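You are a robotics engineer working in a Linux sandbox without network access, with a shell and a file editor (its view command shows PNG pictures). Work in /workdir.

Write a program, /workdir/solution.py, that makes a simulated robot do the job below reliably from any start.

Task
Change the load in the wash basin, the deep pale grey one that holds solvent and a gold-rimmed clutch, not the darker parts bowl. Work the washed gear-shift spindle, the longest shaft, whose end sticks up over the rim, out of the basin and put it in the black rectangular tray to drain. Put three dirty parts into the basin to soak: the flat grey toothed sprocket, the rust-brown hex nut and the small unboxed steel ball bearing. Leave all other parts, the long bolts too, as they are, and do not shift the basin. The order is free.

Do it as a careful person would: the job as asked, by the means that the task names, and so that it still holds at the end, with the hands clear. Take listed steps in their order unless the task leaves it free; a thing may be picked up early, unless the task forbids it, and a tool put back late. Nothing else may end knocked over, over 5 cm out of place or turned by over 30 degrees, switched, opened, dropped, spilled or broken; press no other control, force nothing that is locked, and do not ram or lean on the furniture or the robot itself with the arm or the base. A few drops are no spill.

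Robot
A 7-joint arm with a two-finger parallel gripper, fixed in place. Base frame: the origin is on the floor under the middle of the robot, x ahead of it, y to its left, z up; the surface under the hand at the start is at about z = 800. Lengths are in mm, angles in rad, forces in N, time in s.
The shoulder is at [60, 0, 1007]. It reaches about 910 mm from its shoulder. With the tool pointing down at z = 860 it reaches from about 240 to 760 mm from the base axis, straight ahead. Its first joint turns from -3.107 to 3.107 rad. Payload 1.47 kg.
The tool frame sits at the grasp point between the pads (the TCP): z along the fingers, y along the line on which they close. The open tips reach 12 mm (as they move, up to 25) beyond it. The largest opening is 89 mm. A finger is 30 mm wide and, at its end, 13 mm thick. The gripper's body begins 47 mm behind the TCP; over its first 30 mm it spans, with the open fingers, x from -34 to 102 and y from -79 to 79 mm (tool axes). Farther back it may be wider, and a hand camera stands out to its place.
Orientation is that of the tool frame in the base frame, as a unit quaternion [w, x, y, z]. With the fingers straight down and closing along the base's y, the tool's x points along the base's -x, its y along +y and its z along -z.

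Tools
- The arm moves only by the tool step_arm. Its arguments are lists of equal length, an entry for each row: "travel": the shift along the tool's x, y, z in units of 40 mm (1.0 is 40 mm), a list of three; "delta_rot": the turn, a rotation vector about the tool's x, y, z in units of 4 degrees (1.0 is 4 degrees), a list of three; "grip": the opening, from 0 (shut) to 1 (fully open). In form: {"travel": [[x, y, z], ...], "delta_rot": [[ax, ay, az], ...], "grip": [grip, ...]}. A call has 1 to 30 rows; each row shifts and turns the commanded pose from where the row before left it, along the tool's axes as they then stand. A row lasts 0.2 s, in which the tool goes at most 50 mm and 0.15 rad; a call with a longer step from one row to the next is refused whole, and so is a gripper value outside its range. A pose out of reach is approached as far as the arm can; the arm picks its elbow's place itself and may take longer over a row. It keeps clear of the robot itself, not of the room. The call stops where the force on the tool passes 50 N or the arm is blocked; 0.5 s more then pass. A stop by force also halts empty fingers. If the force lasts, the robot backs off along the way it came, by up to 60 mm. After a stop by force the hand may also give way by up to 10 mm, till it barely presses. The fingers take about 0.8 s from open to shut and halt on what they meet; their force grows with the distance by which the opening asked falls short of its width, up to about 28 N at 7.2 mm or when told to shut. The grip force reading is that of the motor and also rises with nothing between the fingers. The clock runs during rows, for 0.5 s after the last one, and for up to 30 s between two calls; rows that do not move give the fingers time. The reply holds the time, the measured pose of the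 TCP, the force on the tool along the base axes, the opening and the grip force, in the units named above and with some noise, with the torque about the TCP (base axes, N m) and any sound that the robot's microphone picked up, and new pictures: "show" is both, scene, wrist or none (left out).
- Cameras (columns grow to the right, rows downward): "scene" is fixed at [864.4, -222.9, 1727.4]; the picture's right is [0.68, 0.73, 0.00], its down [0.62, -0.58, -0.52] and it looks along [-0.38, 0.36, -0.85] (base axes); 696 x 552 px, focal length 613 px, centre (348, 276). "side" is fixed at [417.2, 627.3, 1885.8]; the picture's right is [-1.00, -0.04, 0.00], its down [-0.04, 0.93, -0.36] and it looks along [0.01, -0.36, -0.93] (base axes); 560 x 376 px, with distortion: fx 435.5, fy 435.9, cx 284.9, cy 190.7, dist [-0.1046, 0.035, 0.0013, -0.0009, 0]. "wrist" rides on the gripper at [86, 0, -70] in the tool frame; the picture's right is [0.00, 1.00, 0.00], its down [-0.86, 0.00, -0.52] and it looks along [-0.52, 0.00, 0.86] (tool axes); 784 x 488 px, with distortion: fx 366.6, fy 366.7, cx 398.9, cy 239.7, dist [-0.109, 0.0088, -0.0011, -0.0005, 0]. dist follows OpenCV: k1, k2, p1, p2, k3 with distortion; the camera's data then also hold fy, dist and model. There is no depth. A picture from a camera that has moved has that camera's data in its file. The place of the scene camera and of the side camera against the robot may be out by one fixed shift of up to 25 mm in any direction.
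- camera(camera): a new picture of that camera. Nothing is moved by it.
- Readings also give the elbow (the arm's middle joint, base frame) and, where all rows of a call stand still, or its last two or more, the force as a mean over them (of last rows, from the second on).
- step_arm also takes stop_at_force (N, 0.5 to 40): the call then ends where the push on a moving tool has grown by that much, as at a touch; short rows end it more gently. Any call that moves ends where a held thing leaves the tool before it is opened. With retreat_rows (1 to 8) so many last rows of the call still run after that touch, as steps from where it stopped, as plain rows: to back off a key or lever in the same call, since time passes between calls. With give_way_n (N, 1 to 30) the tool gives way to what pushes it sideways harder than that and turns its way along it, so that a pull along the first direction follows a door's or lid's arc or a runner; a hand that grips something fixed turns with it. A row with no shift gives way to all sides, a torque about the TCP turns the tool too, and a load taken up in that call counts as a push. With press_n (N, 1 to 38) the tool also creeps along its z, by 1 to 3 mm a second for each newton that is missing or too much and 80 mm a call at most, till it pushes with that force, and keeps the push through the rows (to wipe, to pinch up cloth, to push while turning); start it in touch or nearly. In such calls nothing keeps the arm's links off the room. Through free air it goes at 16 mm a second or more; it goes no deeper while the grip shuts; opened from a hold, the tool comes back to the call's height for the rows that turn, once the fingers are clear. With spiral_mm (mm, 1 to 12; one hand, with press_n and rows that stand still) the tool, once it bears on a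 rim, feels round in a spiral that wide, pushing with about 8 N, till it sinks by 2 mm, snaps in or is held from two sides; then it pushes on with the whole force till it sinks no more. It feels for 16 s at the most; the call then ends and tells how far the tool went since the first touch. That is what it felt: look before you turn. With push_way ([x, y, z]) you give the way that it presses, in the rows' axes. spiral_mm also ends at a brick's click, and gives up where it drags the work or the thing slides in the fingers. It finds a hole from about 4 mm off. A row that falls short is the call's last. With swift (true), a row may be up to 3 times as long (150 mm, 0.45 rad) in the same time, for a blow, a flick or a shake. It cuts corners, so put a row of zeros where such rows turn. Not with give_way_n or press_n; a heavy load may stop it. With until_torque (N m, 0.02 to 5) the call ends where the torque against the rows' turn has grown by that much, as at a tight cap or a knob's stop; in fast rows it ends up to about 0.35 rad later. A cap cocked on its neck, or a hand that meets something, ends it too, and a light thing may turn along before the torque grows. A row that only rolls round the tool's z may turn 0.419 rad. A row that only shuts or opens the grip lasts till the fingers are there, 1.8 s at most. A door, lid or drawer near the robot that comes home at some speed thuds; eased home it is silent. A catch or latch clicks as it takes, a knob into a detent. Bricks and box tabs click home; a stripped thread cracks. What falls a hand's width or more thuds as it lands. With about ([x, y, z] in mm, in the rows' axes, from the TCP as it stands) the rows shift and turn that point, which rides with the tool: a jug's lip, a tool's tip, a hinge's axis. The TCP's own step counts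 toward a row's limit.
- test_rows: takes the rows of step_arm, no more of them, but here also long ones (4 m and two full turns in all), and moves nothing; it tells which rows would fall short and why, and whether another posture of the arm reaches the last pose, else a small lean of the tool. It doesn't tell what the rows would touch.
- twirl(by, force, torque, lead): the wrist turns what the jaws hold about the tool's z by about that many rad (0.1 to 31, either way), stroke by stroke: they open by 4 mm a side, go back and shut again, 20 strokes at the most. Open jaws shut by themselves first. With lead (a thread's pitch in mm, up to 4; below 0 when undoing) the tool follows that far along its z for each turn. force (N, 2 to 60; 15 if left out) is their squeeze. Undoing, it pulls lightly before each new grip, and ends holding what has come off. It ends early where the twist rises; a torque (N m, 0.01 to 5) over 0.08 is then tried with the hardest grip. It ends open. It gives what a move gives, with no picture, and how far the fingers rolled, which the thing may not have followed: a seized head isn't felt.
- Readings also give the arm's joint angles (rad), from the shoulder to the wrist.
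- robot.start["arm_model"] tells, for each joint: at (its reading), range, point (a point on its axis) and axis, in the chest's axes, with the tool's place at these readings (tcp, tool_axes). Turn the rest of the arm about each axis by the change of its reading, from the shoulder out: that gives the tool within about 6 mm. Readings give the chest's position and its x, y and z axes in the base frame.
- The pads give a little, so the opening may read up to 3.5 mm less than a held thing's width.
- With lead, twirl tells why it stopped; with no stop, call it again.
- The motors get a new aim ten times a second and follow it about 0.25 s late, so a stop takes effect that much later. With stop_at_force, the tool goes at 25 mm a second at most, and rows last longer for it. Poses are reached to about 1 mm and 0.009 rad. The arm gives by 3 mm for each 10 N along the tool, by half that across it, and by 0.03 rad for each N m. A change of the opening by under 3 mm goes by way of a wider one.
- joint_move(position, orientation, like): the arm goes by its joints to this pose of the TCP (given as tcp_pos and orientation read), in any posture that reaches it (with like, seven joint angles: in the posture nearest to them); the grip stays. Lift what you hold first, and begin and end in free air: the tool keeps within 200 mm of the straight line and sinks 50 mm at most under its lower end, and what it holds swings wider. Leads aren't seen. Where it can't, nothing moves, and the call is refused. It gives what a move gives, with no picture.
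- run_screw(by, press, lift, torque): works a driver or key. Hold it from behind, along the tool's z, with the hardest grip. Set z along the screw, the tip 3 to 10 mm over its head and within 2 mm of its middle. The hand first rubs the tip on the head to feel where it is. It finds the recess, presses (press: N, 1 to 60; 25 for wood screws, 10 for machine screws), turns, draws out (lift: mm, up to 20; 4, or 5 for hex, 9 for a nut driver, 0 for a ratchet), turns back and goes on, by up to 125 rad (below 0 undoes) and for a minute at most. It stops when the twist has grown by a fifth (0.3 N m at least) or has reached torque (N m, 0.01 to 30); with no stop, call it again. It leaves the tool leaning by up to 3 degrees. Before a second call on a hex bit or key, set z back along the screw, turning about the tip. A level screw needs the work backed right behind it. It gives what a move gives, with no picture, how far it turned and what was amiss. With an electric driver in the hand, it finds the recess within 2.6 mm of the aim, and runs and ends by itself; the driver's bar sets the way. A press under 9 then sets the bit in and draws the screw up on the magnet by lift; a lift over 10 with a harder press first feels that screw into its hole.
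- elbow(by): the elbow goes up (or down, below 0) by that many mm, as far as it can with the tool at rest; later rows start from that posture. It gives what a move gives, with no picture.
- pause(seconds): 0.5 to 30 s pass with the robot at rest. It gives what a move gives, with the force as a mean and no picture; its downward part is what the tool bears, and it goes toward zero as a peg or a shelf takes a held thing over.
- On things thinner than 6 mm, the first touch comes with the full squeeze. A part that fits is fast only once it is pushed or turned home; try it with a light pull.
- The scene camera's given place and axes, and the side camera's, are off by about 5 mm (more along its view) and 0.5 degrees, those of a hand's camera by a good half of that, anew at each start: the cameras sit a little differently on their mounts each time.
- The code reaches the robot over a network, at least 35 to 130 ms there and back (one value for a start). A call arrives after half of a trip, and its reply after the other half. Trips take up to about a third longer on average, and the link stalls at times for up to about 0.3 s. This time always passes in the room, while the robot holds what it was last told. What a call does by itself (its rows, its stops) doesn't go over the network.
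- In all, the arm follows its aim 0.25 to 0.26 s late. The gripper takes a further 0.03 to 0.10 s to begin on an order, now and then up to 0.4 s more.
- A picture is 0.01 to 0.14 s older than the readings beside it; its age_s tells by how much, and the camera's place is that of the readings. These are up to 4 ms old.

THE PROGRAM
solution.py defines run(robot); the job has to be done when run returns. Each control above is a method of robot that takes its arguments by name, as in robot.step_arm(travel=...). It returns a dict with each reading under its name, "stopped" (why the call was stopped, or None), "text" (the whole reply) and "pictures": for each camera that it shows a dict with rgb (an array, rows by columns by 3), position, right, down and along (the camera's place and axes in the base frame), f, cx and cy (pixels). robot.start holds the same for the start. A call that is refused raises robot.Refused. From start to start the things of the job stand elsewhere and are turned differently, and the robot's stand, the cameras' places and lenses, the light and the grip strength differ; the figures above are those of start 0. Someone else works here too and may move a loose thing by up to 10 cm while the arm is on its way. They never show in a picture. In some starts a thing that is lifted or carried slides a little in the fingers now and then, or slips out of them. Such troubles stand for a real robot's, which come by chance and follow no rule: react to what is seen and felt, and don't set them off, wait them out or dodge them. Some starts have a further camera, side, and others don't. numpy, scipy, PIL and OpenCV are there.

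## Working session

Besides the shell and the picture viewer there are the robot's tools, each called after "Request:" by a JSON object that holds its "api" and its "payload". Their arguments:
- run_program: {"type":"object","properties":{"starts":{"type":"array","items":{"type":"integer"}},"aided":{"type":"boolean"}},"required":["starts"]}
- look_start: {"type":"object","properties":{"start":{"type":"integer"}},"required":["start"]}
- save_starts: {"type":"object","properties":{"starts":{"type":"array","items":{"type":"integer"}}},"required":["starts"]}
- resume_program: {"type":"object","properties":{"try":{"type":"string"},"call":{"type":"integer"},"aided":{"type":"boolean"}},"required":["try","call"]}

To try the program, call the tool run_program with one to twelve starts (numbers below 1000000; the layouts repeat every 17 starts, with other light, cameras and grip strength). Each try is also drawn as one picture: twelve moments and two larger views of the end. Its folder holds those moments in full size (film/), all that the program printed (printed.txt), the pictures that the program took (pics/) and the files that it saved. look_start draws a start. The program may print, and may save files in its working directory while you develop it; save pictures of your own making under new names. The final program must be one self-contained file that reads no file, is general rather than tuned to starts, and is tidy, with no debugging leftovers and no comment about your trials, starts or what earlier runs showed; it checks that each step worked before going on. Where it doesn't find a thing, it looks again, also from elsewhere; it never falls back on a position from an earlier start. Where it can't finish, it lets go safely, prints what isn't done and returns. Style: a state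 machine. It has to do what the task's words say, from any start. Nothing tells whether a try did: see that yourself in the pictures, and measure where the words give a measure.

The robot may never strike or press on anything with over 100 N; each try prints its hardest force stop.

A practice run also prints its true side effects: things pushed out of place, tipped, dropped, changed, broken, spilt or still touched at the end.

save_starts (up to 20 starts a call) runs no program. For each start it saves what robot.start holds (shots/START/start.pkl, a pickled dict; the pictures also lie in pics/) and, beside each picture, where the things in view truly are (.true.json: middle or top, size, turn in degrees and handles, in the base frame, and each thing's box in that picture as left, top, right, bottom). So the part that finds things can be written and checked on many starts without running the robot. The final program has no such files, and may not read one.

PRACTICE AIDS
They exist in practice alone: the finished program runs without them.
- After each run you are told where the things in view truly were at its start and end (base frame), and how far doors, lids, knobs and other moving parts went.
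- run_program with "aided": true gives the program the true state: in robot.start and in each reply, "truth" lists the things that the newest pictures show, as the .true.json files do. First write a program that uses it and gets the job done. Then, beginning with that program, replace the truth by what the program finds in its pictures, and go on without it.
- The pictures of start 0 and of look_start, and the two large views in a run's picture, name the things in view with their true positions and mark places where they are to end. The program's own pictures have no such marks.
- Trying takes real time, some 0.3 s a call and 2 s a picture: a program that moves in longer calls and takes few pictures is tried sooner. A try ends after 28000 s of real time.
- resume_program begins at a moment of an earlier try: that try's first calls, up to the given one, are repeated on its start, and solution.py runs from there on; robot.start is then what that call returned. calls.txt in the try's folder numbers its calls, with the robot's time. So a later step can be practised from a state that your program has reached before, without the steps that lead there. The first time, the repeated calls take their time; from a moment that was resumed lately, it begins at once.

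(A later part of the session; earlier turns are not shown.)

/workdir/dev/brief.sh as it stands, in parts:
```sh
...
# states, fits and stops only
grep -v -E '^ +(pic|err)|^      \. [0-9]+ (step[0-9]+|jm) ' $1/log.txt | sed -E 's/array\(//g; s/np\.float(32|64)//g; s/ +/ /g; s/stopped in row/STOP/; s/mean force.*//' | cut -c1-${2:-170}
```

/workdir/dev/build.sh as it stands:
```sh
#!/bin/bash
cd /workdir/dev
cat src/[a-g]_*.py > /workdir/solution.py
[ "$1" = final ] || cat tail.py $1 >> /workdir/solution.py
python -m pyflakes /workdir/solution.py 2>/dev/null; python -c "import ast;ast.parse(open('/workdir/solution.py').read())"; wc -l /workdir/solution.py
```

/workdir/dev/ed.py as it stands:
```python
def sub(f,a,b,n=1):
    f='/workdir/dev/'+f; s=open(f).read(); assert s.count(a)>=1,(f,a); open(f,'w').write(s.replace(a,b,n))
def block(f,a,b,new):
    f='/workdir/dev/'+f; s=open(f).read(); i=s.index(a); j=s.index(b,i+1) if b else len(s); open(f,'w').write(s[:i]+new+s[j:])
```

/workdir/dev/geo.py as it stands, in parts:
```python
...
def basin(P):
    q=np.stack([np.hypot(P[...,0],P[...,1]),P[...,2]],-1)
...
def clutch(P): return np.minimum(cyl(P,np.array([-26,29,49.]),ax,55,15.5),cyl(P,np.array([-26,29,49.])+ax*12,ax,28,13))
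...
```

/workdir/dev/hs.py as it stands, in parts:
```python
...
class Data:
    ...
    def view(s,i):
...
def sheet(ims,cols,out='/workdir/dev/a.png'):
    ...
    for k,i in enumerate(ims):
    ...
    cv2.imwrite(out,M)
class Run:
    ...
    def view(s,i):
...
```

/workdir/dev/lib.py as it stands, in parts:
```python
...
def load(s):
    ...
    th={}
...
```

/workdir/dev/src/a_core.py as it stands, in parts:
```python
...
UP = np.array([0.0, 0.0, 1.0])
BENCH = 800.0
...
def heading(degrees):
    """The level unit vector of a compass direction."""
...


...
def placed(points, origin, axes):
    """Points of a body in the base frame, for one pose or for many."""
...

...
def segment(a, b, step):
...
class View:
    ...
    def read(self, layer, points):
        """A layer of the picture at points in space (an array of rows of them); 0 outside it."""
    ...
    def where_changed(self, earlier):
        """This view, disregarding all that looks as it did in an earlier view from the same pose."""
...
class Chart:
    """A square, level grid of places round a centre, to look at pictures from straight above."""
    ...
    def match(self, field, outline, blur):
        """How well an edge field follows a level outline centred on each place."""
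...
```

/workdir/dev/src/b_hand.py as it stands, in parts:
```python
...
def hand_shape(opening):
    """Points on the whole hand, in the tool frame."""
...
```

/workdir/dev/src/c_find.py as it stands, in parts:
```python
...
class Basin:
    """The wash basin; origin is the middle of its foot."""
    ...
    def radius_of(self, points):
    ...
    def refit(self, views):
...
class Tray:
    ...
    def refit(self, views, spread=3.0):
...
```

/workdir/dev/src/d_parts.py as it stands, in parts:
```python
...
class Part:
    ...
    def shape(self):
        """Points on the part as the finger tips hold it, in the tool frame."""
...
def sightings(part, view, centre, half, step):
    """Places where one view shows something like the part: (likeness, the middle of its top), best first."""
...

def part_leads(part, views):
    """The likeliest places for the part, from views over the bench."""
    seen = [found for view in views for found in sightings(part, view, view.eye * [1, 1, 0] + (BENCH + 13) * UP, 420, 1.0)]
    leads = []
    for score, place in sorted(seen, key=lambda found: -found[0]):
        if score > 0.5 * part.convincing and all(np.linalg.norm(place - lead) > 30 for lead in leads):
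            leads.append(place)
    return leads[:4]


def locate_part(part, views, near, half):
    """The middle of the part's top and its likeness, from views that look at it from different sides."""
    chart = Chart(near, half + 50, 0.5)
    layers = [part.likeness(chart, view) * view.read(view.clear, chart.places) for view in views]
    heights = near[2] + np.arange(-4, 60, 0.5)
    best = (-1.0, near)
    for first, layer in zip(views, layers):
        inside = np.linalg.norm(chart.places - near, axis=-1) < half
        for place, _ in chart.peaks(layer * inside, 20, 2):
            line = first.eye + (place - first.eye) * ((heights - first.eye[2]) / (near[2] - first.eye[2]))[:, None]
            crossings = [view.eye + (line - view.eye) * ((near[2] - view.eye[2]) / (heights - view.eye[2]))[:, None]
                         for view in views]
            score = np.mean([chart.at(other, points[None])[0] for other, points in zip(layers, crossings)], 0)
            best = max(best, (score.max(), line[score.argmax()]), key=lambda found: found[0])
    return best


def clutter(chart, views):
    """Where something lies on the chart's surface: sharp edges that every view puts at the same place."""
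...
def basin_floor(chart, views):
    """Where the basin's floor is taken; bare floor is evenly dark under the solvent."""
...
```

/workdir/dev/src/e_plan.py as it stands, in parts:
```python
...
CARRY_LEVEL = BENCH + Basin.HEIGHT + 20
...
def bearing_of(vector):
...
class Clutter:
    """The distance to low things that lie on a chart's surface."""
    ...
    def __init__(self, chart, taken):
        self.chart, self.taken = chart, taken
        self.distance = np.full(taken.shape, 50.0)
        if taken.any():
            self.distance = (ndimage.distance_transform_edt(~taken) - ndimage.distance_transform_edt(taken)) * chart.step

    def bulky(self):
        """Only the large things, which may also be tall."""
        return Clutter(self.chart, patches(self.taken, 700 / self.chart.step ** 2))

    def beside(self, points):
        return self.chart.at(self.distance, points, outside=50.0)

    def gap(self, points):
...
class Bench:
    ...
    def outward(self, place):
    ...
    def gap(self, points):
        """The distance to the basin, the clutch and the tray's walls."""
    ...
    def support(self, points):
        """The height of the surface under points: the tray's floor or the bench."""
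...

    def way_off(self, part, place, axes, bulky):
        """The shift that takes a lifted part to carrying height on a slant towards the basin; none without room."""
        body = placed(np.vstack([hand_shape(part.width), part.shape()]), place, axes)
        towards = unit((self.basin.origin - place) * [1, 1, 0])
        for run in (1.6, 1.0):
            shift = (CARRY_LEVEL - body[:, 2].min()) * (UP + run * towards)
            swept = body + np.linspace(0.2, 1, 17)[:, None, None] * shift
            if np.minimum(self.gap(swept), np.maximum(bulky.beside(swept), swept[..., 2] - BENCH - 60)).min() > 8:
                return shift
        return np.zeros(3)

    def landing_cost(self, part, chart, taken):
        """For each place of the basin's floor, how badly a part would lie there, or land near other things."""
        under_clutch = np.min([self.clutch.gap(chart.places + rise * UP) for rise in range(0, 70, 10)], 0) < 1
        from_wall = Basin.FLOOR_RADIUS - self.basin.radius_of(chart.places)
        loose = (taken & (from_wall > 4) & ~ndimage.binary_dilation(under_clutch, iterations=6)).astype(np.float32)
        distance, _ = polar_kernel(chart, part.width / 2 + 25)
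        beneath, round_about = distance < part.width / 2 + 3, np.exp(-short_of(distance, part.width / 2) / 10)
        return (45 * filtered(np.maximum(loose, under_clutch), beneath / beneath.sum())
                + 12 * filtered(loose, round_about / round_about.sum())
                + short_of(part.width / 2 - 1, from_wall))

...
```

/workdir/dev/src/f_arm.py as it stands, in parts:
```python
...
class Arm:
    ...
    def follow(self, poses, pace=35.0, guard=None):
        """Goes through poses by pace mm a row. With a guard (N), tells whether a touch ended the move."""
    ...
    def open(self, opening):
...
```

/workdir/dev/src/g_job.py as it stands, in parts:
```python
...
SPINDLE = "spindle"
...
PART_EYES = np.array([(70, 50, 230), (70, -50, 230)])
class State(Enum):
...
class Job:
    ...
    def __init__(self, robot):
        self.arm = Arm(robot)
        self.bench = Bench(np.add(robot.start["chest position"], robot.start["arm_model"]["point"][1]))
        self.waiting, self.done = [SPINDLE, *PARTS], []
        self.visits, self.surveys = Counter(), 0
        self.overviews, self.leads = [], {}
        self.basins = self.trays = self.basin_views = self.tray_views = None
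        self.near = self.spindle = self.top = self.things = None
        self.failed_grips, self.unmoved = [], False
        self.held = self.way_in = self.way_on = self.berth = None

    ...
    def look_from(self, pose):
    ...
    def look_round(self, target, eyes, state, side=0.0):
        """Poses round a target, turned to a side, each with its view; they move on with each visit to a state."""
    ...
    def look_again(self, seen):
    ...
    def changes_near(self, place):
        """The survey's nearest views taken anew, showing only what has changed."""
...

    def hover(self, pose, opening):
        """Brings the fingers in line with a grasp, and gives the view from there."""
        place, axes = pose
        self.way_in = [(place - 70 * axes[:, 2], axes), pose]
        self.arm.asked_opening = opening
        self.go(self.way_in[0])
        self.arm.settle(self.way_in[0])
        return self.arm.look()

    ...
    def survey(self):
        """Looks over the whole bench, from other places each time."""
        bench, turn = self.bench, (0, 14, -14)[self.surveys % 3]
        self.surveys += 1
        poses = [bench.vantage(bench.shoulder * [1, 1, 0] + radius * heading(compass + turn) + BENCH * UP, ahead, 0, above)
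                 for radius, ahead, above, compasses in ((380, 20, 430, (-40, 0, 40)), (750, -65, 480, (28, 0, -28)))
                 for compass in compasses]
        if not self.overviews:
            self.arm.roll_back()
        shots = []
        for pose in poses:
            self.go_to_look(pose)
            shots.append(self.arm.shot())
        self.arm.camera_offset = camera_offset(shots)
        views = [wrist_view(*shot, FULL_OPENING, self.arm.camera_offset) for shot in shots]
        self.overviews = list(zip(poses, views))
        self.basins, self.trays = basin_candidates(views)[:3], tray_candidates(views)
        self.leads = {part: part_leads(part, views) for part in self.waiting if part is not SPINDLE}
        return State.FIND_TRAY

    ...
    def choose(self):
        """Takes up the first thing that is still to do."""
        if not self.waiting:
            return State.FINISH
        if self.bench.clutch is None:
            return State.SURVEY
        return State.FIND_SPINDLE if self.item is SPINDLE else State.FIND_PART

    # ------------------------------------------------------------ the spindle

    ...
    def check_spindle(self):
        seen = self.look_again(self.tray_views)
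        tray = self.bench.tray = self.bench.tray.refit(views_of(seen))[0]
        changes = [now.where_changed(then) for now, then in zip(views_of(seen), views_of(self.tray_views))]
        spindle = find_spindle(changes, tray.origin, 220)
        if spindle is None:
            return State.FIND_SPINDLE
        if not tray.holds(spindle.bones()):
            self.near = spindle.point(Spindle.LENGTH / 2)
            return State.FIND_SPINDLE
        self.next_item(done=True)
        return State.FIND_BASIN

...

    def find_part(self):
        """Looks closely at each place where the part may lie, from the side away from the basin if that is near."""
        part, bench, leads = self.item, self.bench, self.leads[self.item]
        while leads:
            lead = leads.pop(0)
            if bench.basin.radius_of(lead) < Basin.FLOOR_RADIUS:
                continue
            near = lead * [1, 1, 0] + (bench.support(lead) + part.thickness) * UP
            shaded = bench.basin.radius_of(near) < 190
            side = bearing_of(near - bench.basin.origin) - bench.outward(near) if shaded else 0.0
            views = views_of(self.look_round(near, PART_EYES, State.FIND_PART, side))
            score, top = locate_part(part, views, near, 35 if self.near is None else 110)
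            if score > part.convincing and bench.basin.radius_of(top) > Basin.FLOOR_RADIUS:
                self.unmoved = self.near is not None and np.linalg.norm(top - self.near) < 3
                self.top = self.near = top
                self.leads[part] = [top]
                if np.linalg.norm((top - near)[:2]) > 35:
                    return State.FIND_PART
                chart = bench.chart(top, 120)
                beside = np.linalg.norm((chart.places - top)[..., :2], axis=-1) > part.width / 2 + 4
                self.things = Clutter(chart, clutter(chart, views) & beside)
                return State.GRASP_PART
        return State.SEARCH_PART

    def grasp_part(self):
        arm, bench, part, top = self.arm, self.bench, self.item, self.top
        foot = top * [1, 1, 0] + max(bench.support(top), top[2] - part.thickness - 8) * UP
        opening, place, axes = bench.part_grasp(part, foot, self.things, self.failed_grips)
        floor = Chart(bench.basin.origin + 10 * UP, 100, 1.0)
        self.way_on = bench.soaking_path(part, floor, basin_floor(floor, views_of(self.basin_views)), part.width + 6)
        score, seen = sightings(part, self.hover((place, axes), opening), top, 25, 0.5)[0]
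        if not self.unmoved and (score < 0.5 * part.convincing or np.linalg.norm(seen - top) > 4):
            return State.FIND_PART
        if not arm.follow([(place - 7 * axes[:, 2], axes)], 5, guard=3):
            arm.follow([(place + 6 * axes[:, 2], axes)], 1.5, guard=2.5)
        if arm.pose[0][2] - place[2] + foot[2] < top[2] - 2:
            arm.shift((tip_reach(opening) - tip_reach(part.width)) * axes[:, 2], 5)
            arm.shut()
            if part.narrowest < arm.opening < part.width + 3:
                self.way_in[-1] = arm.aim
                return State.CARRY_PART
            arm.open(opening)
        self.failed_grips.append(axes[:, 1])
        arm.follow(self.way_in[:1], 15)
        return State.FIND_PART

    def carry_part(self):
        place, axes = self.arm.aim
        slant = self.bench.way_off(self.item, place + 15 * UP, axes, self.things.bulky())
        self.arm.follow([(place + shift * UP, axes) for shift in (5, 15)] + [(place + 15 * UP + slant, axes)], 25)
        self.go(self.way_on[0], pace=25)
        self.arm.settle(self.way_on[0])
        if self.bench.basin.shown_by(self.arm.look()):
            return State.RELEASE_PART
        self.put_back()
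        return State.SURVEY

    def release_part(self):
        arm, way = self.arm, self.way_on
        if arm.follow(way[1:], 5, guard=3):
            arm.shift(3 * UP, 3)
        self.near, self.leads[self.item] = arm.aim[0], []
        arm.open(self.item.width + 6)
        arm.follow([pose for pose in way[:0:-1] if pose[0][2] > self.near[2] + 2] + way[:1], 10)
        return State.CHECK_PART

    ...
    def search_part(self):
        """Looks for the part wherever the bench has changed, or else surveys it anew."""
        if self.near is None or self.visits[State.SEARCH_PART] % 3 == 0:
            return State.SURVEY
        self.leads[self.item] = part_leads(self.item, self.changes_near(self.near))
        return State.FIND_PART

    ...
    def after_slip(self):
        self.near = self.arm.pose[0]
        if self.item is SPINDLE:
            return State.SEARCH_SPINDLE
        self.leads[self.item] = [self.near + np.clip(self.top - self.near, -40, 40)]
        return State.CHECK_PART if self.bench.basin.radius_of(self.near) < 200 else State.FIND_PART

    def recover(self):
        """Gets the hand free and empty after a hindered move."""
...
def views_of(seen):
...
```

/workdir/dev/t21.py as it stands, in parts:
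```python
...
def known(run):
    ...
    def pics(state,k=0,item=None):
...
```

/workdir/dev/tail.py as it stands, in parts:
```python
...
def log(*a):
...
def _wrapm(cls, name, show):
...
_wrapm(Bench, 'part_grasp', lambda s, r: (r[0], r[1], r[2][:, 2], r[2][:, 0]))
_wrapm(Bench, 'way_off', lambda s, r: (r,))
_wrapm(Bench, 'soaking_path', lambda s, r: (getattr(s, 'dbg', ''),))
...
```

View /workdir/dev/a.png

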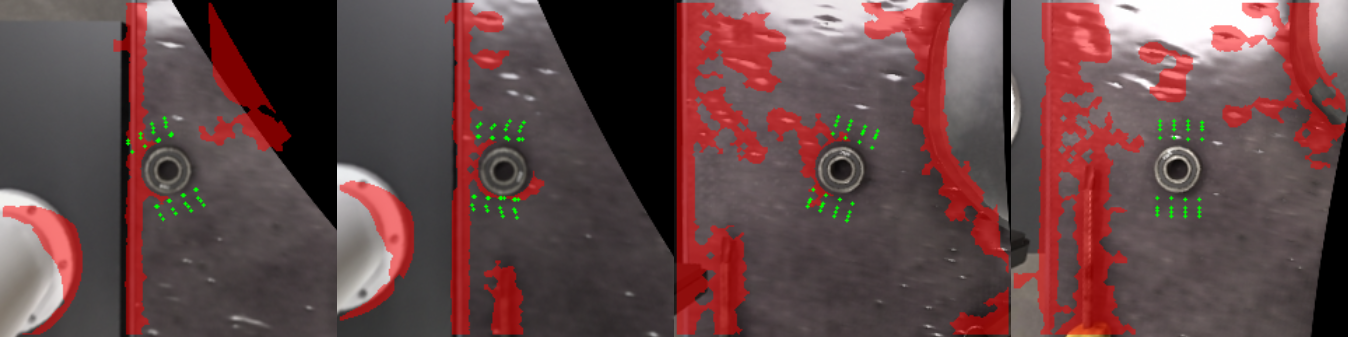

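```bash
cd /workdir/dev; python - <<'EOF'
from ed import *
E='src/e_plan.py'; G='src/g_job.py'; D='src/d_parts.py'
block(E,'    def bulky(','    def beside(','')
sub(E,"self.chart, self.taken = chart, taken\n        self.distance = np.full(taken.shape, 50.0)","self.chart, self.distance = chart, np.full(taken.shape, 50.0)")
block(E,'    def way_off(','    def landing_cost(','''    def way_off(self, part, place, axes):
        """Poses that lift a part to carrying height: on a slant where the bench ends and the arm is cramped."""
        body = placed(np.vstack([hand_shape(part.width), part.shape()]), place, axes)
        rise = CARRY_LEVEL - body[:, 2].min()
        slant = (rise - 15) * heading(bearing_of(self.basin.origin - place))
        swept = body + 15 * UP + segment(np.zeros(3), slant + (rise - 15) * UP, 10)[:, None]
        if np.linalg.norm(place[:2]) > 320 or self.gap(swept).min() < 8:
            slant = 0
        return [(place + shift, axes) for shift in (5 * UP, 15 * UP, rise * UP + slant)]

''')
sub(G,'''        place, axes = self.arm.aim
        slant = self.bench.way_off(self.item, place + 15 * UP, axes, self.things.bulky())
        self.arm.follow([(place + shift * UP, axes) for shift in (5, 15)] + [(place + 15 * UP + slant, axes)], 25)
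''','''        self.arm.follow(self.bench.way_off(self.item, *self.arm.aim), 25)
''')
block(D,'def part_leads(','def locate_part(','''def part_leads(part, views, basin):
    """The likeliest places for the part outside the basin, from views over the bench."""
    seen = [found for view in views
            for found in sightings(part, view, view.eye * [1, 1, 0] + (BENCH + 13) * UP, 420, 1.0)]
    leads = []
    for score, place in sorted(seen, key=lambda found: -found[0]):
        if (score > 0.5 * part.convincing and basin.radius_of(place) > Basin.FLOOR_RADIUS
                and all(np.linalg.norm(place - lead) > 30 for lead in leads)):
            leads.append(place)
    return leads[:4]


''')
sub(G,"self.overviews, self.leads = [], {}","self.overviews, self.leads = [], []")
sub(G,"        self.leads = {part: part_leads(part, views) for part in self.waiting if part is not SPINDLE}\n","")
sub(G,'''        return State.FIND_SPINDLE if self.item is SPINDLE else State.FIND_PART

    # ---''','''        if self.item is SPINDLE:
            return State.FIND_SPINDLE
        self.leads = part_leads(self.item, views_of(self.overviews + self.tray_views), self.bench.basin)
        return State.FIND_PART

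    # ---''')
block(G,'    def find_part(','    def grasp_part(','''    def find_part(self):
        """Looks closely at each place where the part may lie, from the side away from the basin if that is near."""
        part, bench = self.item, self.bench
        while self.leads:
            lead = self.leads.pop(0)
            if bench.support(lead) > BENCH:
                self.measure_tray()
            near = lead * [1, 1, 0] + (bench.support(lead) + part.thickness) * UP
            shaded = bench.basin.radius_of(near) < 190
            side = bearing_of(near - bench.basin.origin) - bench.outward(near) if shaded else 0.0
            views = views_of(self.look_round(near, PART_EYES, State.FIND_PART, side))
            score, top = locate_part(part, views, near, 35 if self.near is None else 110)
            if score > part.convincing and bench.basin.radius_of(top) > Basin.FLOOR_RADIUS:
                self.unmoved = self.near is not None and np.linalg.norm(top - self.near) < 3
                self.top = self.near = top
                self.leads = [top]
                if np.linalg.norm((top - near)[:2]) > 35:
                    return State.FIND_PART
                chart = bench.chart(top, 75)
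                beside = np.linalg.norm((chart.places - top)[..., :2], axis=-1) > part.width / 2 + 5
                self.things = Clutter(chart, clutter(chart, views) & beside)
                return State.GRASP_PART
        return State.SEARCH_PART

''')
sub(G,"self.near, self.leads[self.item] = arm.aim[0], []","self.near, self.leads = arm.aim[0], []")
sub(G,"self.leads[self.item] = part_leads(self.item, self.changes_near(self.near))","self.leads = part_leads(self.item, self.changes_near(self.near), self.bench.basin)")
sub(G,"self.leads[self.item] = [self.near + np.clip","self.leads = [self.near + np.clip")
sub(G,'''    def hover(self''','''    def measure_tray(self):
        """Takes the tray's views anew and fits it to them, since it rocks with its load."""
        self.tray_views = self.look_again(self.tray_views)
        tray, score = self.bench.tray.refit(views_of(self.tray_views))
        if score > 0.3:
            self.bench.tray = tray

    def hover(self''')
sub(G,'''        seen = self.look_again(self.tray_views)
        tray = self.bench.tray = self.bench.tray.refit(views_of(seen))[0]
        changes = [now.where_changed(then) for now, then in zip(views_of(seen), views_of(self.tray_views))]
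''','''        tray = self.bench.tray
        changes = [self.look_from(pose).where_changed(earlier) for pose, earlier in self.tray_views]
''')
sub('tail.py',"_wrapm(Bench, 'way_off', lambda s, r: (r,))","_wrapm(Bench, 'way_off', lambda s, r: (r[-1][0] - r[0][0],))")
EOF
./build.sh; cat > sumy.py <<'EOF'
import sys,re,glob,os
# one line for each run: the states passed, with the notable events
for d in sorted(glob.glob(f'/workdir/runs/{sys.argv[1]}_start*'),key=lambda d:int(d.split('start')[1])):
    out=[]; st=''
    for l in open(d+'/log.txt'):
        if re.match('[A-Z_]+ ',l) and not l.startswith('REFUSED'):
            st=l.split()[0]
            if st in('SURVEY','RECOVER','GIVE_UP','SEARCH_PART','SEARCH_SPINDLE'): out.append(st)
            elif st=='GRASP_PART': out.append('G:'+l.split()[2][:3])
            elif st=='GRASP_SPINDLE': out.append('G:spin')
            elif st=='FIND_PART': out.append('f')
        elif 'left the tool' in l: out.append('SLIP@'+st[:5]+re.search(r'\[.*?\]',l).group(0).replace(' ',''))
        elif 'passed its limit' in l: out.append('HARD@'+st)
        elif 'out of reach' in l: out.append('REACH@'+st)
        elif 'Traceback' in l: out.append('CRASH')
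        elif 'was ask' in l and st in('LIFT_SPINDLE','RELEASE_PART','GRASP_SPINDLE'): out.append('touch@'+st[:7])
        elif 'soaking_path' in l: out.append('h'+str(round(float(re.search(r'array\(\[(.*?)\]',l).group(1).split(',')[2]))))
        elif st=='RELEASE_PART' and 'mean force' in l:
            f=[float(x) for x in re.search(r'mean force: \[(.*?)\]',l).group(1).split(',')]; m=max(map(abs,f))
            if m>1.2: out.append(f'F{m:.1f}')
        if 'heard' in l: out.append('thud@'+st[:7])
    print(os.path.basename(d),' '.join(out))
EOF
python sumy.py 008
```

```text
1662 /workdir/solution.py
008_start2 SURVEY G:spin f G:spr h36 SLIP@CARRY[662.4,179.2,938.3] SEARCH_PART f G:spr h34 f G:spr h34 f G:spr h34 f G:spr h34 f G:spr h34 f G:spr h34 GIVE_UP f G:hex h23 f G:bal h45 f G:bal h45
008_start9 SURVEY G:spin f G:spr h45 SLIP@CARRY[450.1,353.0,851.5] SEARCH_PART f G:spr h45 SLIP@CARRY[500.2,344.0,934.6] SEARCH_PART f f G:spr h45 f G:hex h41 f G:bal h70 REACH@CARRY_PART RECOVER f G:bal h70 REACH@CARRY_PART RECOVER f G:bal h70 REACH@CARRY_PART RECOVER f G:bal h70 SLIP@CARRY[284.0,107.2,937.2] thud@CARRY_P SEARCH_PART thud@SEARCH_ f SEARCH_PART f SEARCH_PART SURVEY f SEARCH_PART GIVE_UP
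008_start11 SURVEY G:spin f G:spr h69 f G:hex h65 f G:bal h67
008_start12 SURVEY G:spin f SEARCH_PART SURVEY f G:spr h33 f G:hex h44 F1.6 f G:bal h42
```

Request:
{"api": "run_program", "payload": {"starts": [2,9,3,6,5,8], "aided": true}}

```text
start 2: the program ran to its end; ended at 430 s after 195 calls; force stops 0; side effects: none; picture: runs/009_start2/film.png
truly, at the start (base frame, mm): gear-shift spindle middle [842.0, 155.0, 847.0], turned 50.0 degrees; drain tray middle [492.0, 300.0, 833.0], turned 180.0 degrees; front sprocket middle [451.0, 253.0, 812.0], turned -178.0 degrees; wash basin middle [804.0, 155.0, 846.0], turned 90.0 degrees; rusty nut middle [445.0, 169.0, 814.0], turned -178.0 degrees; worn ball bearing middle [215.0, 104.0, 804.0], turned -10.0 degrees; rubber mallet middle [260.0, 320.0, 829.0], turned 94.0 degrees; caliper slider middle [361.0, 520.0, 803.0], slid to -0.0 (shut 0.0, open 150.0); long flange bolt middle [417.0, 334.0, 811.0], turned -110.0 degrees; long flange bolt middle [433.0, 411.0, 812.0], turned -92.0 degrees; vernier caliper middle [370.0, 599.0, 803.0], turned 90.0 degrees; worn ball bearing inner race middle [215.0, 104.0, 804.0], turned to 0.0 degrees (shut 0.0, open 360.0)
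truly, at the end (base frame, mm): gear-shift spindle middle [527.0, 330.0, 817.0], turned 114.0 degrees; drain tray middle [493.0, 300.0, 833.0], turned 180.0 degrees; front sprocket middle [796.0, 96.0, 817.0], turned -154.0 degrees; wash basin middle [804.0, 155.0, 846.0], turned 90.0 degrees; rusty nut middle [752.0, 106.0, 810.0], turned 120.0 degrees; worn ball bearing middle [852.0, 175.0, 808.0], turned 13.0 degrees; sprocket cover middle [468.0, 0.0, 825.0], turned 90.0 degrees; clutch cover middle [510.0, -252.0, 842.0], turned 90.0 degrees; long flange bolt middle [502.0, 246.0, 818.0], turned -51.0 degrees; kick-start lever boss middle [634.0, 114.0, 811.0], turned to 0.0 degrees (shut 0.0, open -95.0); kick-start lever middle [647.0, 1.0, 815.0], turned 90.0 degrees; flat screwdriver middle [225.0, -200.0, 815.0], turned 92.0 degrees
truly, parts that move: caliper slider slides from 0 (shut) to 150 (open) mm: -0 at the start, -0 to -0 on the way, -0 at the end; worn ball bearing inner race turns from 0 (shut) to 360 (open) degrees: 0 at the start, 0 to 1.1 on the way, 1.1 at the end; kick-start lever boss turns from 0 (shut) to -95 (open) degrees: -0 at the start, -0 to -0 on the way, 0 at the end; degreaser bottle trigger turns from 0 (shut) to 20 (open) degrees: -0 at the start, -0 to -0 on the way, -0 at the end; bearing box lid turns from 0 (shut) to 150 (open) degrees: -0 at the start, -0 to -0 on the way, -0 at the end; bearing box lid turns from 0 (shut) to 150 (open) degrees: -0 at the start, -0 to -0 on the way, -0 at the end; bearing box lid turns from 0 (shut) to 150 (open) degrees: -0 at the start, -0 to -0 on the way, -0 at the end

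start 9: the program ran to its end; ended at 506 s after 247 calls; force stops 0; side effects: none; picture: runs/009_start9/film.png
truly, at the start (base frame, mm): gear-shift spindle middle [842.0, 255.0, 847.0], turned 50.0 degrees; drain tray middle [492.0, 400.0, 833.0], turned 180.0 degrees; front sprocket middle [451.0, 354.0, 812.0], turned -178.0 degrees; wash basin middle [804.0, 256.0, 846.0], turned 90.0 degrees; rusty nut middle [444.0, 270.0, 814.0], turned -178.0 degrees; worn ball bearing middle [222.0, 79.0, 804.0], turned 70.0 degrees; sprocket cover middle [468.0, 101.0, 825.0], turned 90.0 degrees; worn ball bearing inner race middle [222.0, 79.0, 804.0], turned to 0.0 degrees (shut 0.0, open 360.0)
truly, at the end (base frame, mm): gear-shift spindle middle [524.0, 429.0, 817.0], turned 113.0 degrees; drain tray middle [492.0, 400.0, 833.0], turned 179.0 degrees; front sprocket middle [794.0, 199.0, 816.0], turned -75.0 degrees; wash basin middle [804.0, 256.0, 846.0], turned 90.0 degrees; rusty nut middle [745.0, 204.0, 816.0], turned 28.0 degrees; worn ball bearing middle [859.0, 282.0, 808.0], turned 64.0 degrees; sprocket cover middle [468.0, 101.0, 825.0], turned 90.0 degrees; clutch cover middle [510.0, -152.0, 842.0], turned 90.0 degrees; flat screwdriver middle [225.0, -100.0, 815.0], turned 92.0 degrees; kick-start lever middle [646.0, 101.0, 815.0], turned 90.0 degrees; oil-filter rotor cover middle [695.0, -207.0, 875.0], turned 93.0 degrees; kick-start lever boss middle [634.0, 214.0, 811.0], turned to 0.0 degrees (shut 0.0, open -95.0)
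truly, parts that move: worn ball bearing inner race turns from 0 (shut) to 360 (open) degrees: 0 at the start, 0 to 0 on the way, -0 at the end; kick-start lever boss turns from 0 (shut) to -95 (open) degrees: -0 at the start, -0 to -0 on the way, 0 at the end; degreaser bottle trigger turns from 0 (shut) to 20 (open) degrees: -0 at the start, -0 to -0 on the way, -0 at the end; caliper slider slides from 0 (shut) to 150 (open) mm: -0 at the start, -0 to -0 on the way, -0 at the end; bearing box lid turns from 0 (shut) to 150 (open) degrees: -0 at the start, -0 to -0 on the way, -0 at the end; bearing box lid turns from 0 (shut) to 150 (open) degrees: -0 at the start, -0 to -0 on the way, -0 at the end; bearing box lid turns from 0 (shut) to 150 (open) degrees: -0 at the start, -0 to -0 on the way, -0 at the end

start 3: the program ran to its end; ended at 379 s after 174 calls; force stops 0; side effects: none; picture: runs/009_start3/film.png
truly, at the start (base frame, mm): gear-shift spindle middle [842.0, 205.0, 847.0], turned 50.0 degrees; drain tray middle [492.0, 350.0, 833.0], turned 180.0 degrees; front sprocket middle [451.0, 304.0, 812.0], turned -178.0 degrees; wash basin middle [804.0, 206.0, 846.0], turned 90.0 degrees; rusty nut middle [444.0, 220.0, 814.0], turned -178.0 degrees; worn ball bearing middle [221.0, 54.0, 804.0], turned 19.0 degrees; worn ball bearing inner race middle [221.0, 54.0, 804.0], turned to 0.0 degrees (shut 0.0, open 360.0); sprocket cover middle [468.0, 51.0, 825.0], turned 90.0 degrees
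truly, at the end (base frame, mm): gear-shift spindle middle [527.0, 381.0, 817.0], turned 116.0 degrees; drain tray middle [493.0, 351.0, 833.0], turned 180.0 degrees; front sprocket middle [796.0, 146.0, 817.0], turned -105.0 degrees; wash basin middle [804.0, 206.0, 846.0], turned 90.0 degrees; rusty nut middle [747.0, 157.0, 810.0], turned 135.0 degrees; worn ball bearing middle [861.0, 227.0, 815.0], turned 11.0 degrees; sprocket cover middle [468.0, 51.0, 825.0], turned 90.0 degrees; clutch cover middle [510.0, -202.0, 842.0], turned 90.0 degrees; flat screwdriver middle [225.0, -150.0, 815.0], turned 92.0 degrees; kick-start lever middle [647.0, 51.0, 815.0], turned 90.0 degrees; kick-start lever boss middle [634.0, 164.0, 811.0], turned to 0.0 degrees (shut 0.0, open -95.0); long flange bolt middle [502.0, 297.0, 818.0], turned -51.0 degrees
truly, parts that move: worn ball bearing inner race turns from 0 (shut) to 360 (open) degrees: 0 at the start, 0 to 0 on the way, 0 at the end; kick-start lever boss turns from 0 (shut) to -95 (open) degrees: -0 at the start, -0 to -0 on the way, 0 at the end; bearing box lid turns from 0 (shut) to 150 (open) degrees: -0 at the start, -0 to -0 on the way, -0 at the end; bearing box lid turns from 0 (shut) to 150 (open) degrees: -0 at the start, -0 to -0 on the way, -0 at the end; degreaser bottle trigger turns from 0 (shut) to 20 (open) degrees: -0 at the start, -0 to -0 on the way, -0 at the end; caliper slider slides from 0 (shut) to 150 (open) mm: -0 at the start, -0 to -0 on the way, -0 at the end; bearing box lid turns from 0 (shut) to 150 (open) degrees: -0 at the start, -0 to -0 on the way, -0 at the end

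start 6: the program ran to its end; ended at 391 s after 174 calls; force stops 0; side effects: none; picture: runs/009_start6/film.png
truly, at the start (base frame, mm): gear-shift spindle middle [842.0, 205.0, 847.0], turned 50.0 degrees; drain tray middle [492.0, 350.0, 833.0], turned 180.0 degrees; front sprocket middle [451.0, 304.0, 812.0], turned -178.0 degrees; wash basin middle [804.0, 206.0, 846.0], turned 90.0 degrees; rusty nut middle [444.0, 220.0, 814.0], turned -178.0 degrees; worn ball bearing middle [222.0, 114.0, 804.0], turned 93.0 degrees; rubber mallet middle [260.0, 370.0, 829.0], turned 94.0 degrees
truly, at the end (base frame, mm): gear-shift spindle middle [527.0, 377.0, 817.0], turned 116.0 degrees; drain tray middle [493.0, 351.0, 833.0], turned 180.0 degrees; front sprocket middle [798.0, 147.0, 817.0], turned -83.0 degrees; wash basin middle [804.0, 206.0, 846.0], turned 90.0 degrees; rusty nut middle [742.0, 161.0, 810.0], turned 134.0 degrees; worn ball bearing middle [863.0, 227.0, 815.0], turned -33.0 degrees; sprocket cover middle [468.0, 51.0, 825.0], turned 90.0 degrees; clutch cover middle [510.0, -202.0, 842.0], turned 90.0 degrees; flat screwdriver middle [225.0, -150.0, 815.0], turned 92.0 degrees; kick-start lever middle [647.0, 51.0, 815.0], turned 90.0 degrees; kick-start lever boss middle [634.0, 164.0, 811.0], turned to -0.0 degrees (shut 0.0, open -95.0); long flange bolt middle [502.0, 297.0, 818.0], turned -51.0 degrees
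truly, parts that move: worn ball bearing inner race turns from 0 (shut) to 360 (open) degrees: 0 at the start, 0 to 0 on the way, 0 at the end; kick-start lever boss turns from 0 (shut) to -95 (open) degrees: -0 at the start, -0 to -0 on the way, -0 at the end; degreaser bottle trigger turns from 0 (shut) to 20 (open) degrees: -0 at the start, -0 to -0 on the way, -0 at the end; caliper slider slides from 0 (shut) to 150 (open) mm: -0 at the start, -0 to -0 on the way, -0 at the end; bearing box lid turns from 0 (shut) to 150 (open) degrees: -0 at the start, -0 to -0 on the way, -0 at the end; bearing box lid turns from 0 (shut) to 150 (open) degrees: -0 at the start, -0 to -0 on the way, -0 at the end; bearing box lid turns from 0 (shut) to 150 (open) degrees: -0 at the start, -0 to -0 on the way, -0 at the end

start 5: the program ran to its end; ended at 443 s after 206 calls; force stops 0; side effects: none; picture: runs/009_start5/film.png
truly, at the start (base frame, mm): gear-shift spindle middle [842.0, 155.0, 847.0], turned 50.0 degrees; drain tray middle [492.0, 300.0, 833.0], turned 180.0 degrees; front sprocket middle [451.0, 254.0, 812.0], turned -178.0 degrees; wash basin middle [804.0, 156.0, 846.0], turned 90.0 degrees; rusty nut middle [444.0, 170.0, 814.0], turned -178.0 degrees; worn ball bearing middle [309.0, 49.0, 804.0], turned 173.0 degrees; long flange bolt middle [502.0, 246.0, 816.0], turned -51.0 degrees; long flange bolt middle [417.0, 334.0, 811.0], turned -110.0 degrees; worn ball bearing inner race middle [309.0, 49.0, 804.0], turned to 0.0 degrees (shut 0.0, open 360.0); sprocket cover middle [468.0, 1.0, 825.0], turned 90.0 degrees; long flange bolt middle [433.0, 411.0, 812.0], turned -92.0 degrees; long flange bolt middle [562.0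, 347.0, 820.0], turned -156.0 degrees; rubber mallet middle [260.0, 320.0, 829.0], turned 94.0 degrees
truly, at the end (base frame, mm): gear-shift spindle middle [526.0, 327.0, 817.0], turned 115.0 degrees; drain tray middle [493.0, 301.0, 833.0], turned 180.0 degrees; front sprocket middle [794.0, 100.0, 816.0], turned -154.0 degrees; wash basin middle [804.0, 156.0, 846.0], turned 90.0 degrees; rusty nut middle [751.0, 109.0, 810.0], turned 119.0 degrees; worn ball bearing middle [869.0, 183.0, 815.0], turned -91.0 degrees; sprocket cover middle [469.0, 1.0, 825.0], turned 90.0 degrees; clutch cover middle [510.0, -252.0, 842.0], turned 90.0 degrees; long flange bolt middle [502.0, 247.0, 818.0], turned -51.0 degrees; kick-start lever boss middle [634.0, 114.0, 811.0], turned to 0.0 degrees (shut 0.0, open -95.0); kick-start lever middle [647.0, 1.0, 815.0], turned 90.0 degrees; flat screwdriver middle [225.0, -200.0, 815.0], turned 92.0 degrees
truly, parts that move: worn ball bearing inner race turns from 0 (shut) to 360 (open) degrees: 0 at the start, 0 to 1.2 on the way, 1.2 at the end; kick-start lever boss turns from 0 (shut) to -95 (open) degrees: -0 at the start, -0 to -0 on the way, 0 at the end; caliper slider slides from 0 (shut) to 150 (open) mm: -0 at the start, -0 to -0 on the way, -0 at the end; bearing box lid turns from 0 (shut) to 150 (open) degrees: -0 at the start, -0 to -0 on the way, -0 at the end; bearing box lid turns from 0 (shut) to 150 (open) degrees: -0 at the start, -0 to -0 on the way, -0 at the end; bearing box lid turns from 0 (shut) to 150 (open) degrees: -0 at the start, -0 to -0 on the way, -0 at the end; degreaser bottle trigger turns from 0 (shut) to 20 (open) degrees: -0 at the start, -0 to -0 on the way, -0 at the end

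start 8: the program ran to its end; ended at 412 s after 191 calls; force stops 0; side effects: none; picture: runs/009_start8/film.png
truly, at the start (base frame, mm): gear-shift spindle middle [842.0, 255.0, 847.0], turned 50.0 degrees; drain tray middle [492.0, 400.0, 833.0], turned 180.0 degrees; front sprocket middle [451.0, 354.0, 812.0], turned -178.0 degrees; wash basin middle [804.0, 256.0, 846.0], turned 90.0 degrees; rusty nut middle [444.0, 270.0, 814.0], turned -178.0 degrees; worn ball bearing middle [316.0, 59.0, 804.0], turned 58.0 degrees; long flange bolt middle [502.0, 346.0, 816.0], turned -51.0 degrees; sprocket cover middle [468.0, 101.0, 825.0], turned 90.0 degrees; kick-start lever boss middle [634.0, 214.0, 811.0], turned to -0.0 degrees (shut 0.0, open -95.0); long flange bolt middle [417.0, 434.0, 811.0], turned -110.0 degrees; long flange bolt middle [562.0, 447.0, 820.0], turned -156.0 degrees; clutch bolt middle [755.0, 275.0, 862.0], turned 136.0 degrees; clutch bolt middle [785.0, 278.0, 876.0], turned 136.0 degrees; clutch pack spring middle [759.0, 270.0, 853.0], turned 135.0 degrees; clutch bolt middle [758.0, 305.0, 848.0], turned 136.0 degrees; clutch lifter plate middle [772.0, 291.0, 861.0], turned 136.0 degrees
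truly, at the end (base frame, mm): gear-shift spindle middle [534.0, 432.0, 817.0], turned 110.0 degrees; drain tray middle [493.0, 401.0, 833.0], turned 180.0 degrees; front sprocket middle [793.0, 204.0, 815.0], turned -160.0 degrees; wash basin middle [805.0, 256.0, 846.0], turned 90.0 degrees; rusty nut middle [748.0, 209.0, 810.0], turned 115.0 degrees; worn ball bearing middle [853.0, 273.0, 808.0], turned 80.0 degrees; sprocket cover middle [468.0, 101.0, 825.0], turned 90.0 degrees; clutch cover middle [510.0, -152.0, 842.0], turned 90.0 degrees; flat screwdriver middle [225.0, -100.0, 815.0], turned 92.0 degrees; kick-start lever middle [646.0, 101.0, 815.0], turned 90.0 degrees; oil-filter rotor cover middle [695.0, -207.0, 875.0], turned 93.0 degrees; kick-start lever boss middle [634.0, 214.0, 811.0], turned to -0.0 degrees (shut 0.0, open -95.0)
truly, parts that move: kick-start lever boss turns from 0 (shut) to -95 (open) degrees: -0 at the start, -0 to -0 on the way, -0 at the end; worn ball bearing inner race turns from 0 (shut) to 360 (open) degrees: 0 at the start, 0 to 0.5 on the way, 0.5 at the end; degreaser bottle trigger turns from 0 (shut) to 20 (open) degrees: -0 at the start, -0 to -0 on the way, -0 at the end; caliper slider slides from 0 (shut) to 150 (open) mm: -0 at the start, -0 to -0 on the way, -0 at the end; bearing box lid turns from 0 (shut) to 150 (open) degrees: -0 at the start, -0 to -0 on the way, -0 at the end; bearing box lid turns from 0 (shut) to 150 (open) degrees: -0 at the start, -0 to -0 on the way, -0 at the end; bearing box lid turns from 0 (shut) to 150 (open) degrees: -0 at the start, -0 to -0 on the way, -0 at the end
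```

```bash
cd /workdir; python dev/sumy.py 009; for s in 2 9 3 6 5 8; do echo == $s; grep -E "soaking_path|area" runs/009_start$s/log.txt | sed -E 's/array\(//g; s/np\.float(32|64)//g; s/ +/ /g; s/\[[0-9.]+\] //; s/, \[[^]]*\]\)$//' | cut -c1-100| awk '!seen[$0]++' | tr '\n' ' '; echo; done; cd dev; cat > t23.py <<'EOF'
from hs import *
ims=[]
for run in sys.argv[1:]:
    R=Run(run); v=R.view(len(R.F)-2); b=np.array(v.T['wash basin']['centre'])*[1,1,0]+815*UP
    c=Chart(b,125,0.55); im=v.read(v.rgb,c.places)[::-1,:,::-1]; im=255*(im/255)**0.6
    ims.append(im)
sheet(ims,3)
EOF
python t23.py 009_start{2,9,3,6,5,8}
```

```text
009_start2 SURVEY G:spin f G:spr h28 f G:hex h28 f G:bal h35 f f G:bal h35
009_start3 SURVEY G:spin f G:spr h36 f G:hex h39 f G:bal h38
009_start5 SURVEY G:spin f G:spr h27 f G:hex h31 f G:bal h37 SLIP@CARRY[390.9,66.9,924.2] f G:bal h37 f G:bal h37 f G:bal h37 SLIP@CARRY[849.7,163.3,947.0]
009_start6 SURVEY G:spin f G:spr h29 f G:hex h39 f G:bal h38
009_start8 SURVEY G:spin touch@LIFT_SP f G:spr h36 f G:hex h40 f G:bal h70 thud@CARRY_P SLIP@CARRY[316.8,59.6,937.5] f G:bal h70
009_start9 SURVEY G:spin f G:spr h36 f G:hex h36 f f G:hex h36 f G:hex h36 touch@RELEASE f G:bal h70 SLIP@CARRY[283.2,96.3,906.8] f G:bal h70
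== 2
 soaking_path ([ -5.62, -59.96, 27.79]), [-3.08, -7.14, 65.21]), 12.1, (7.2) area 3660.541  soaking_path ([-51.09, -49.75, 28.07]), [ 0.13, 1.5 , 38.03]), 5.1, (5.5) area 653.1211  soaking_path ([52.8 , 19.78, 34.61]), [ 22.75, -19.4 , -30.1 ]), 11.5, (6.8) area 881.70215 
== 9
 soaking_path ([ -5.61, -60.4 , 35.96]), [ 3.12, -10.78, 52.24]), 13.0, (6.2) area 3689.1396  soaking_path ([-57.01, -47.88, 36.42]), [ 2.44, -2.09, 21.07]), 5.6, (5.4) area 9195.687  soaking_path ([48.86, 18.73, 69.65]), [ 13.42, -26.36, -15.32]), 14.5, (8.0) area 1259.4531 
== 3
 soaking_path ([ -7.9 , -61.2 , 35.68]), [ 1.2 , -8.39, 55.64]), 13.3, (6.5) area 3693.1162  soaking_path ([-57.9 , -47.92, 39.17]), [ 3.86, 0.51, 25.21]), 5.5, (5.6) area 645.97754  soaking_path ([53.21, 20.13, 37.86]), [ 24.34, -21.42, -32.66]), 11.6, (7.0) area 1070.9648 
== 6
 soaking_path ([ -3.77, -60.07, 28.82]), [ 0.06, -9.28, 59.03]), 12.3, (6.8) area 3687.5957  soaking_path ([-59.41, -45.59, 38.79]), [ 5.23, 2.2 , 24.36]), 5.3, (5.5) area 614.38184  soaking_path ([53.09, 18.06, 37.94]), [ 22.52, -21.31, -31.18]), 13.2, (6.9) area 1019.5674 
== 5
 soaking_path ([ -3.07, -59.93, 27.36]), [-1.3 , -7.96, 64.01]), 11.8, (7.0) area 3709.416  soaking_path ([-53.77, -47.08, 31.06]), [ 1.99, 1.51, 37.23]), 5.2, (5.4) area 610.4707  soaking_path ([53.01, 19.84, 36.59]), [ 20.32, -19.98, -26.45]), 11.4, (6.7) area 1506.9248 
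== 8
 soaking_path ([ -6.19, -60.33, 35.94]), [ 4.02, -10.86, 51.21]), 13.3, (5.7) area 3530.207  soaking_path ([-58.19, -47.56, 40.33]), [ 2.44, -2.29, 21.15]), 6.0, (5.8) area 678.4824  soaking_path ([47.91, 17.09, 70.04]), [ 13.54, -26.55, -18.71]), 13.6, (7.6) area 841.53516 
```

View /workdir/dev/a.png

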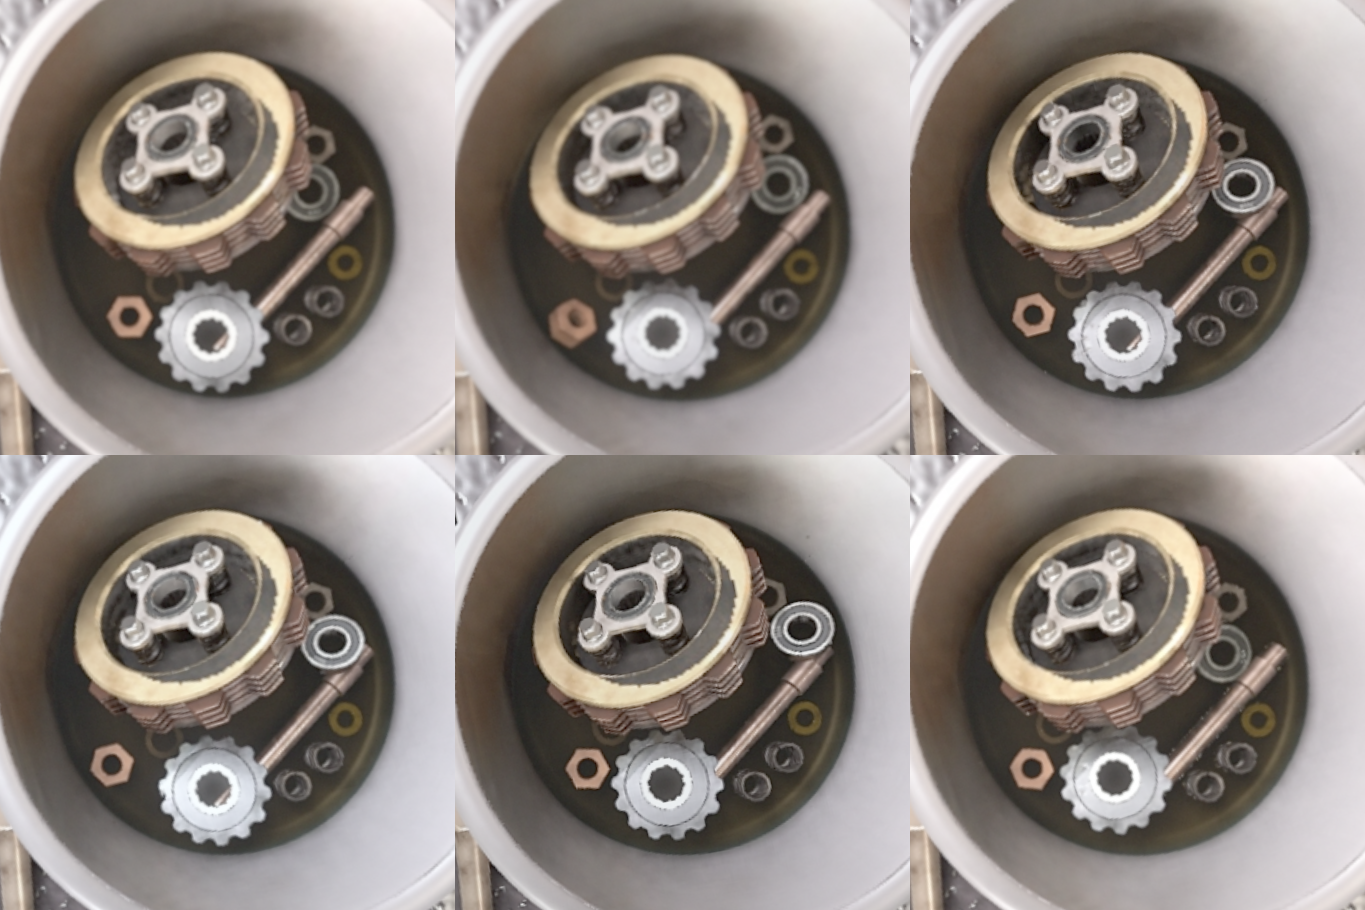

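```bash
cd /workdir/dev; grep -o '"name": "[^"]*"' ../shots/0/pics/*wrist.true.json ../shots/0/pics/*scene.true.json 2>/dev/null | cut -d: -f3 | sort -u | tr -d '"' | tr '\n' ','; echo; python - <<'EOF'
import pickle,glob,numpy as np
seen={}
for f in sorted(glob.glob('/workdir/runs/009_start3/0[01]*_wrist.pkl')):
    r,l=pickle.load(open(f,'rb'))
    for t in r['truth']:
        if np.hypot(t['centre'][0]-804,t['centre'][1]-205.5)<100 and not t['name'].startswith('clutch ') or t['name']=='clutch pack': seen[t['name'],tuple(np.round(np.array(t['centre'])/6))]=t
for t in seen.values(): print(t['name'],np.subtract(t['centre'],[804,205.5,800]),t.get('size'),t.get('foot_top_z'),t['tilt'],{k:v for k,v in t.items() if 'goal' in k})
print(t.keys())
EOF
cat > t24.py <<'EOF'
from t21 import *
ims=[]
for run in ('009_start3','009_start9','008_start11'):
    R=known(run); b=R.b; V=R.views(*R.pics('FIND_BASIN',1)); c=Chart(b.basin.origin+10*UP,100,1.0); taken=basin_floor(c,V)
    f=Chart(b.basin.origin+10*UP,100,0.5); im=np.min([v.read(v.rgb,f.places) for v in V],0)[...,::-1]; im=255*(im/200)**0.55
    uc=np.min([b.clutch.gap(c.places+r*UP) for r in range(0,70,10)],0)<1; low=b.clutch.gap(c.places+5*UP)<1
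    for m,col in ((taken,(0,0,255)),(uc,(0,255,0)),(low,(255,255,0))):
        cv2.drawContours(im,cv2.findContours(cv2.resize(m.astype('u1'),im.shape[:2]),cv2.RETR_LIST,cv2.CHAIN_APPROX_NONE)[0],-1,col,1)
    ims.append(im[::-1])
sheet(ims,3)
EOF
python t24.py
```

```text
 clutch cover, drain tray, flat screwdriver, front sprocket, gear-shift spindle, kick-start lever boss, kick-start lever, long flange bolt, rusty nut, sprocket cover, wash basin, worn ball bearing inner race, worn ball bearing,
gear-shift spindle [38.  -0.5 47. ] [230.0, 49.0, 18.0] [774.0, 919.0] 114 {}
wash basin [ 0.   0.5 46. ] [243.0, 243.0, 92.0] [800.0, 892.0] 0 {}
clutch pack [-26.   29.5  49. ] [110.0, 110.0, 31.0] [804.0, 895.0] 37 {}
drive gear [-3.   7.5 21. ] [42.0, 42.0, 35.0] [804.0, 839.0] 0 {}
kick-start shaft [ 39.  -25.5  10. ] [122.0, 14.0, 14.0] [801.0, 819.0] 22 {}
dict_keys(['name', 'centre', 'size', 'yaw', 'tilt', 'foot_top_z'])
```

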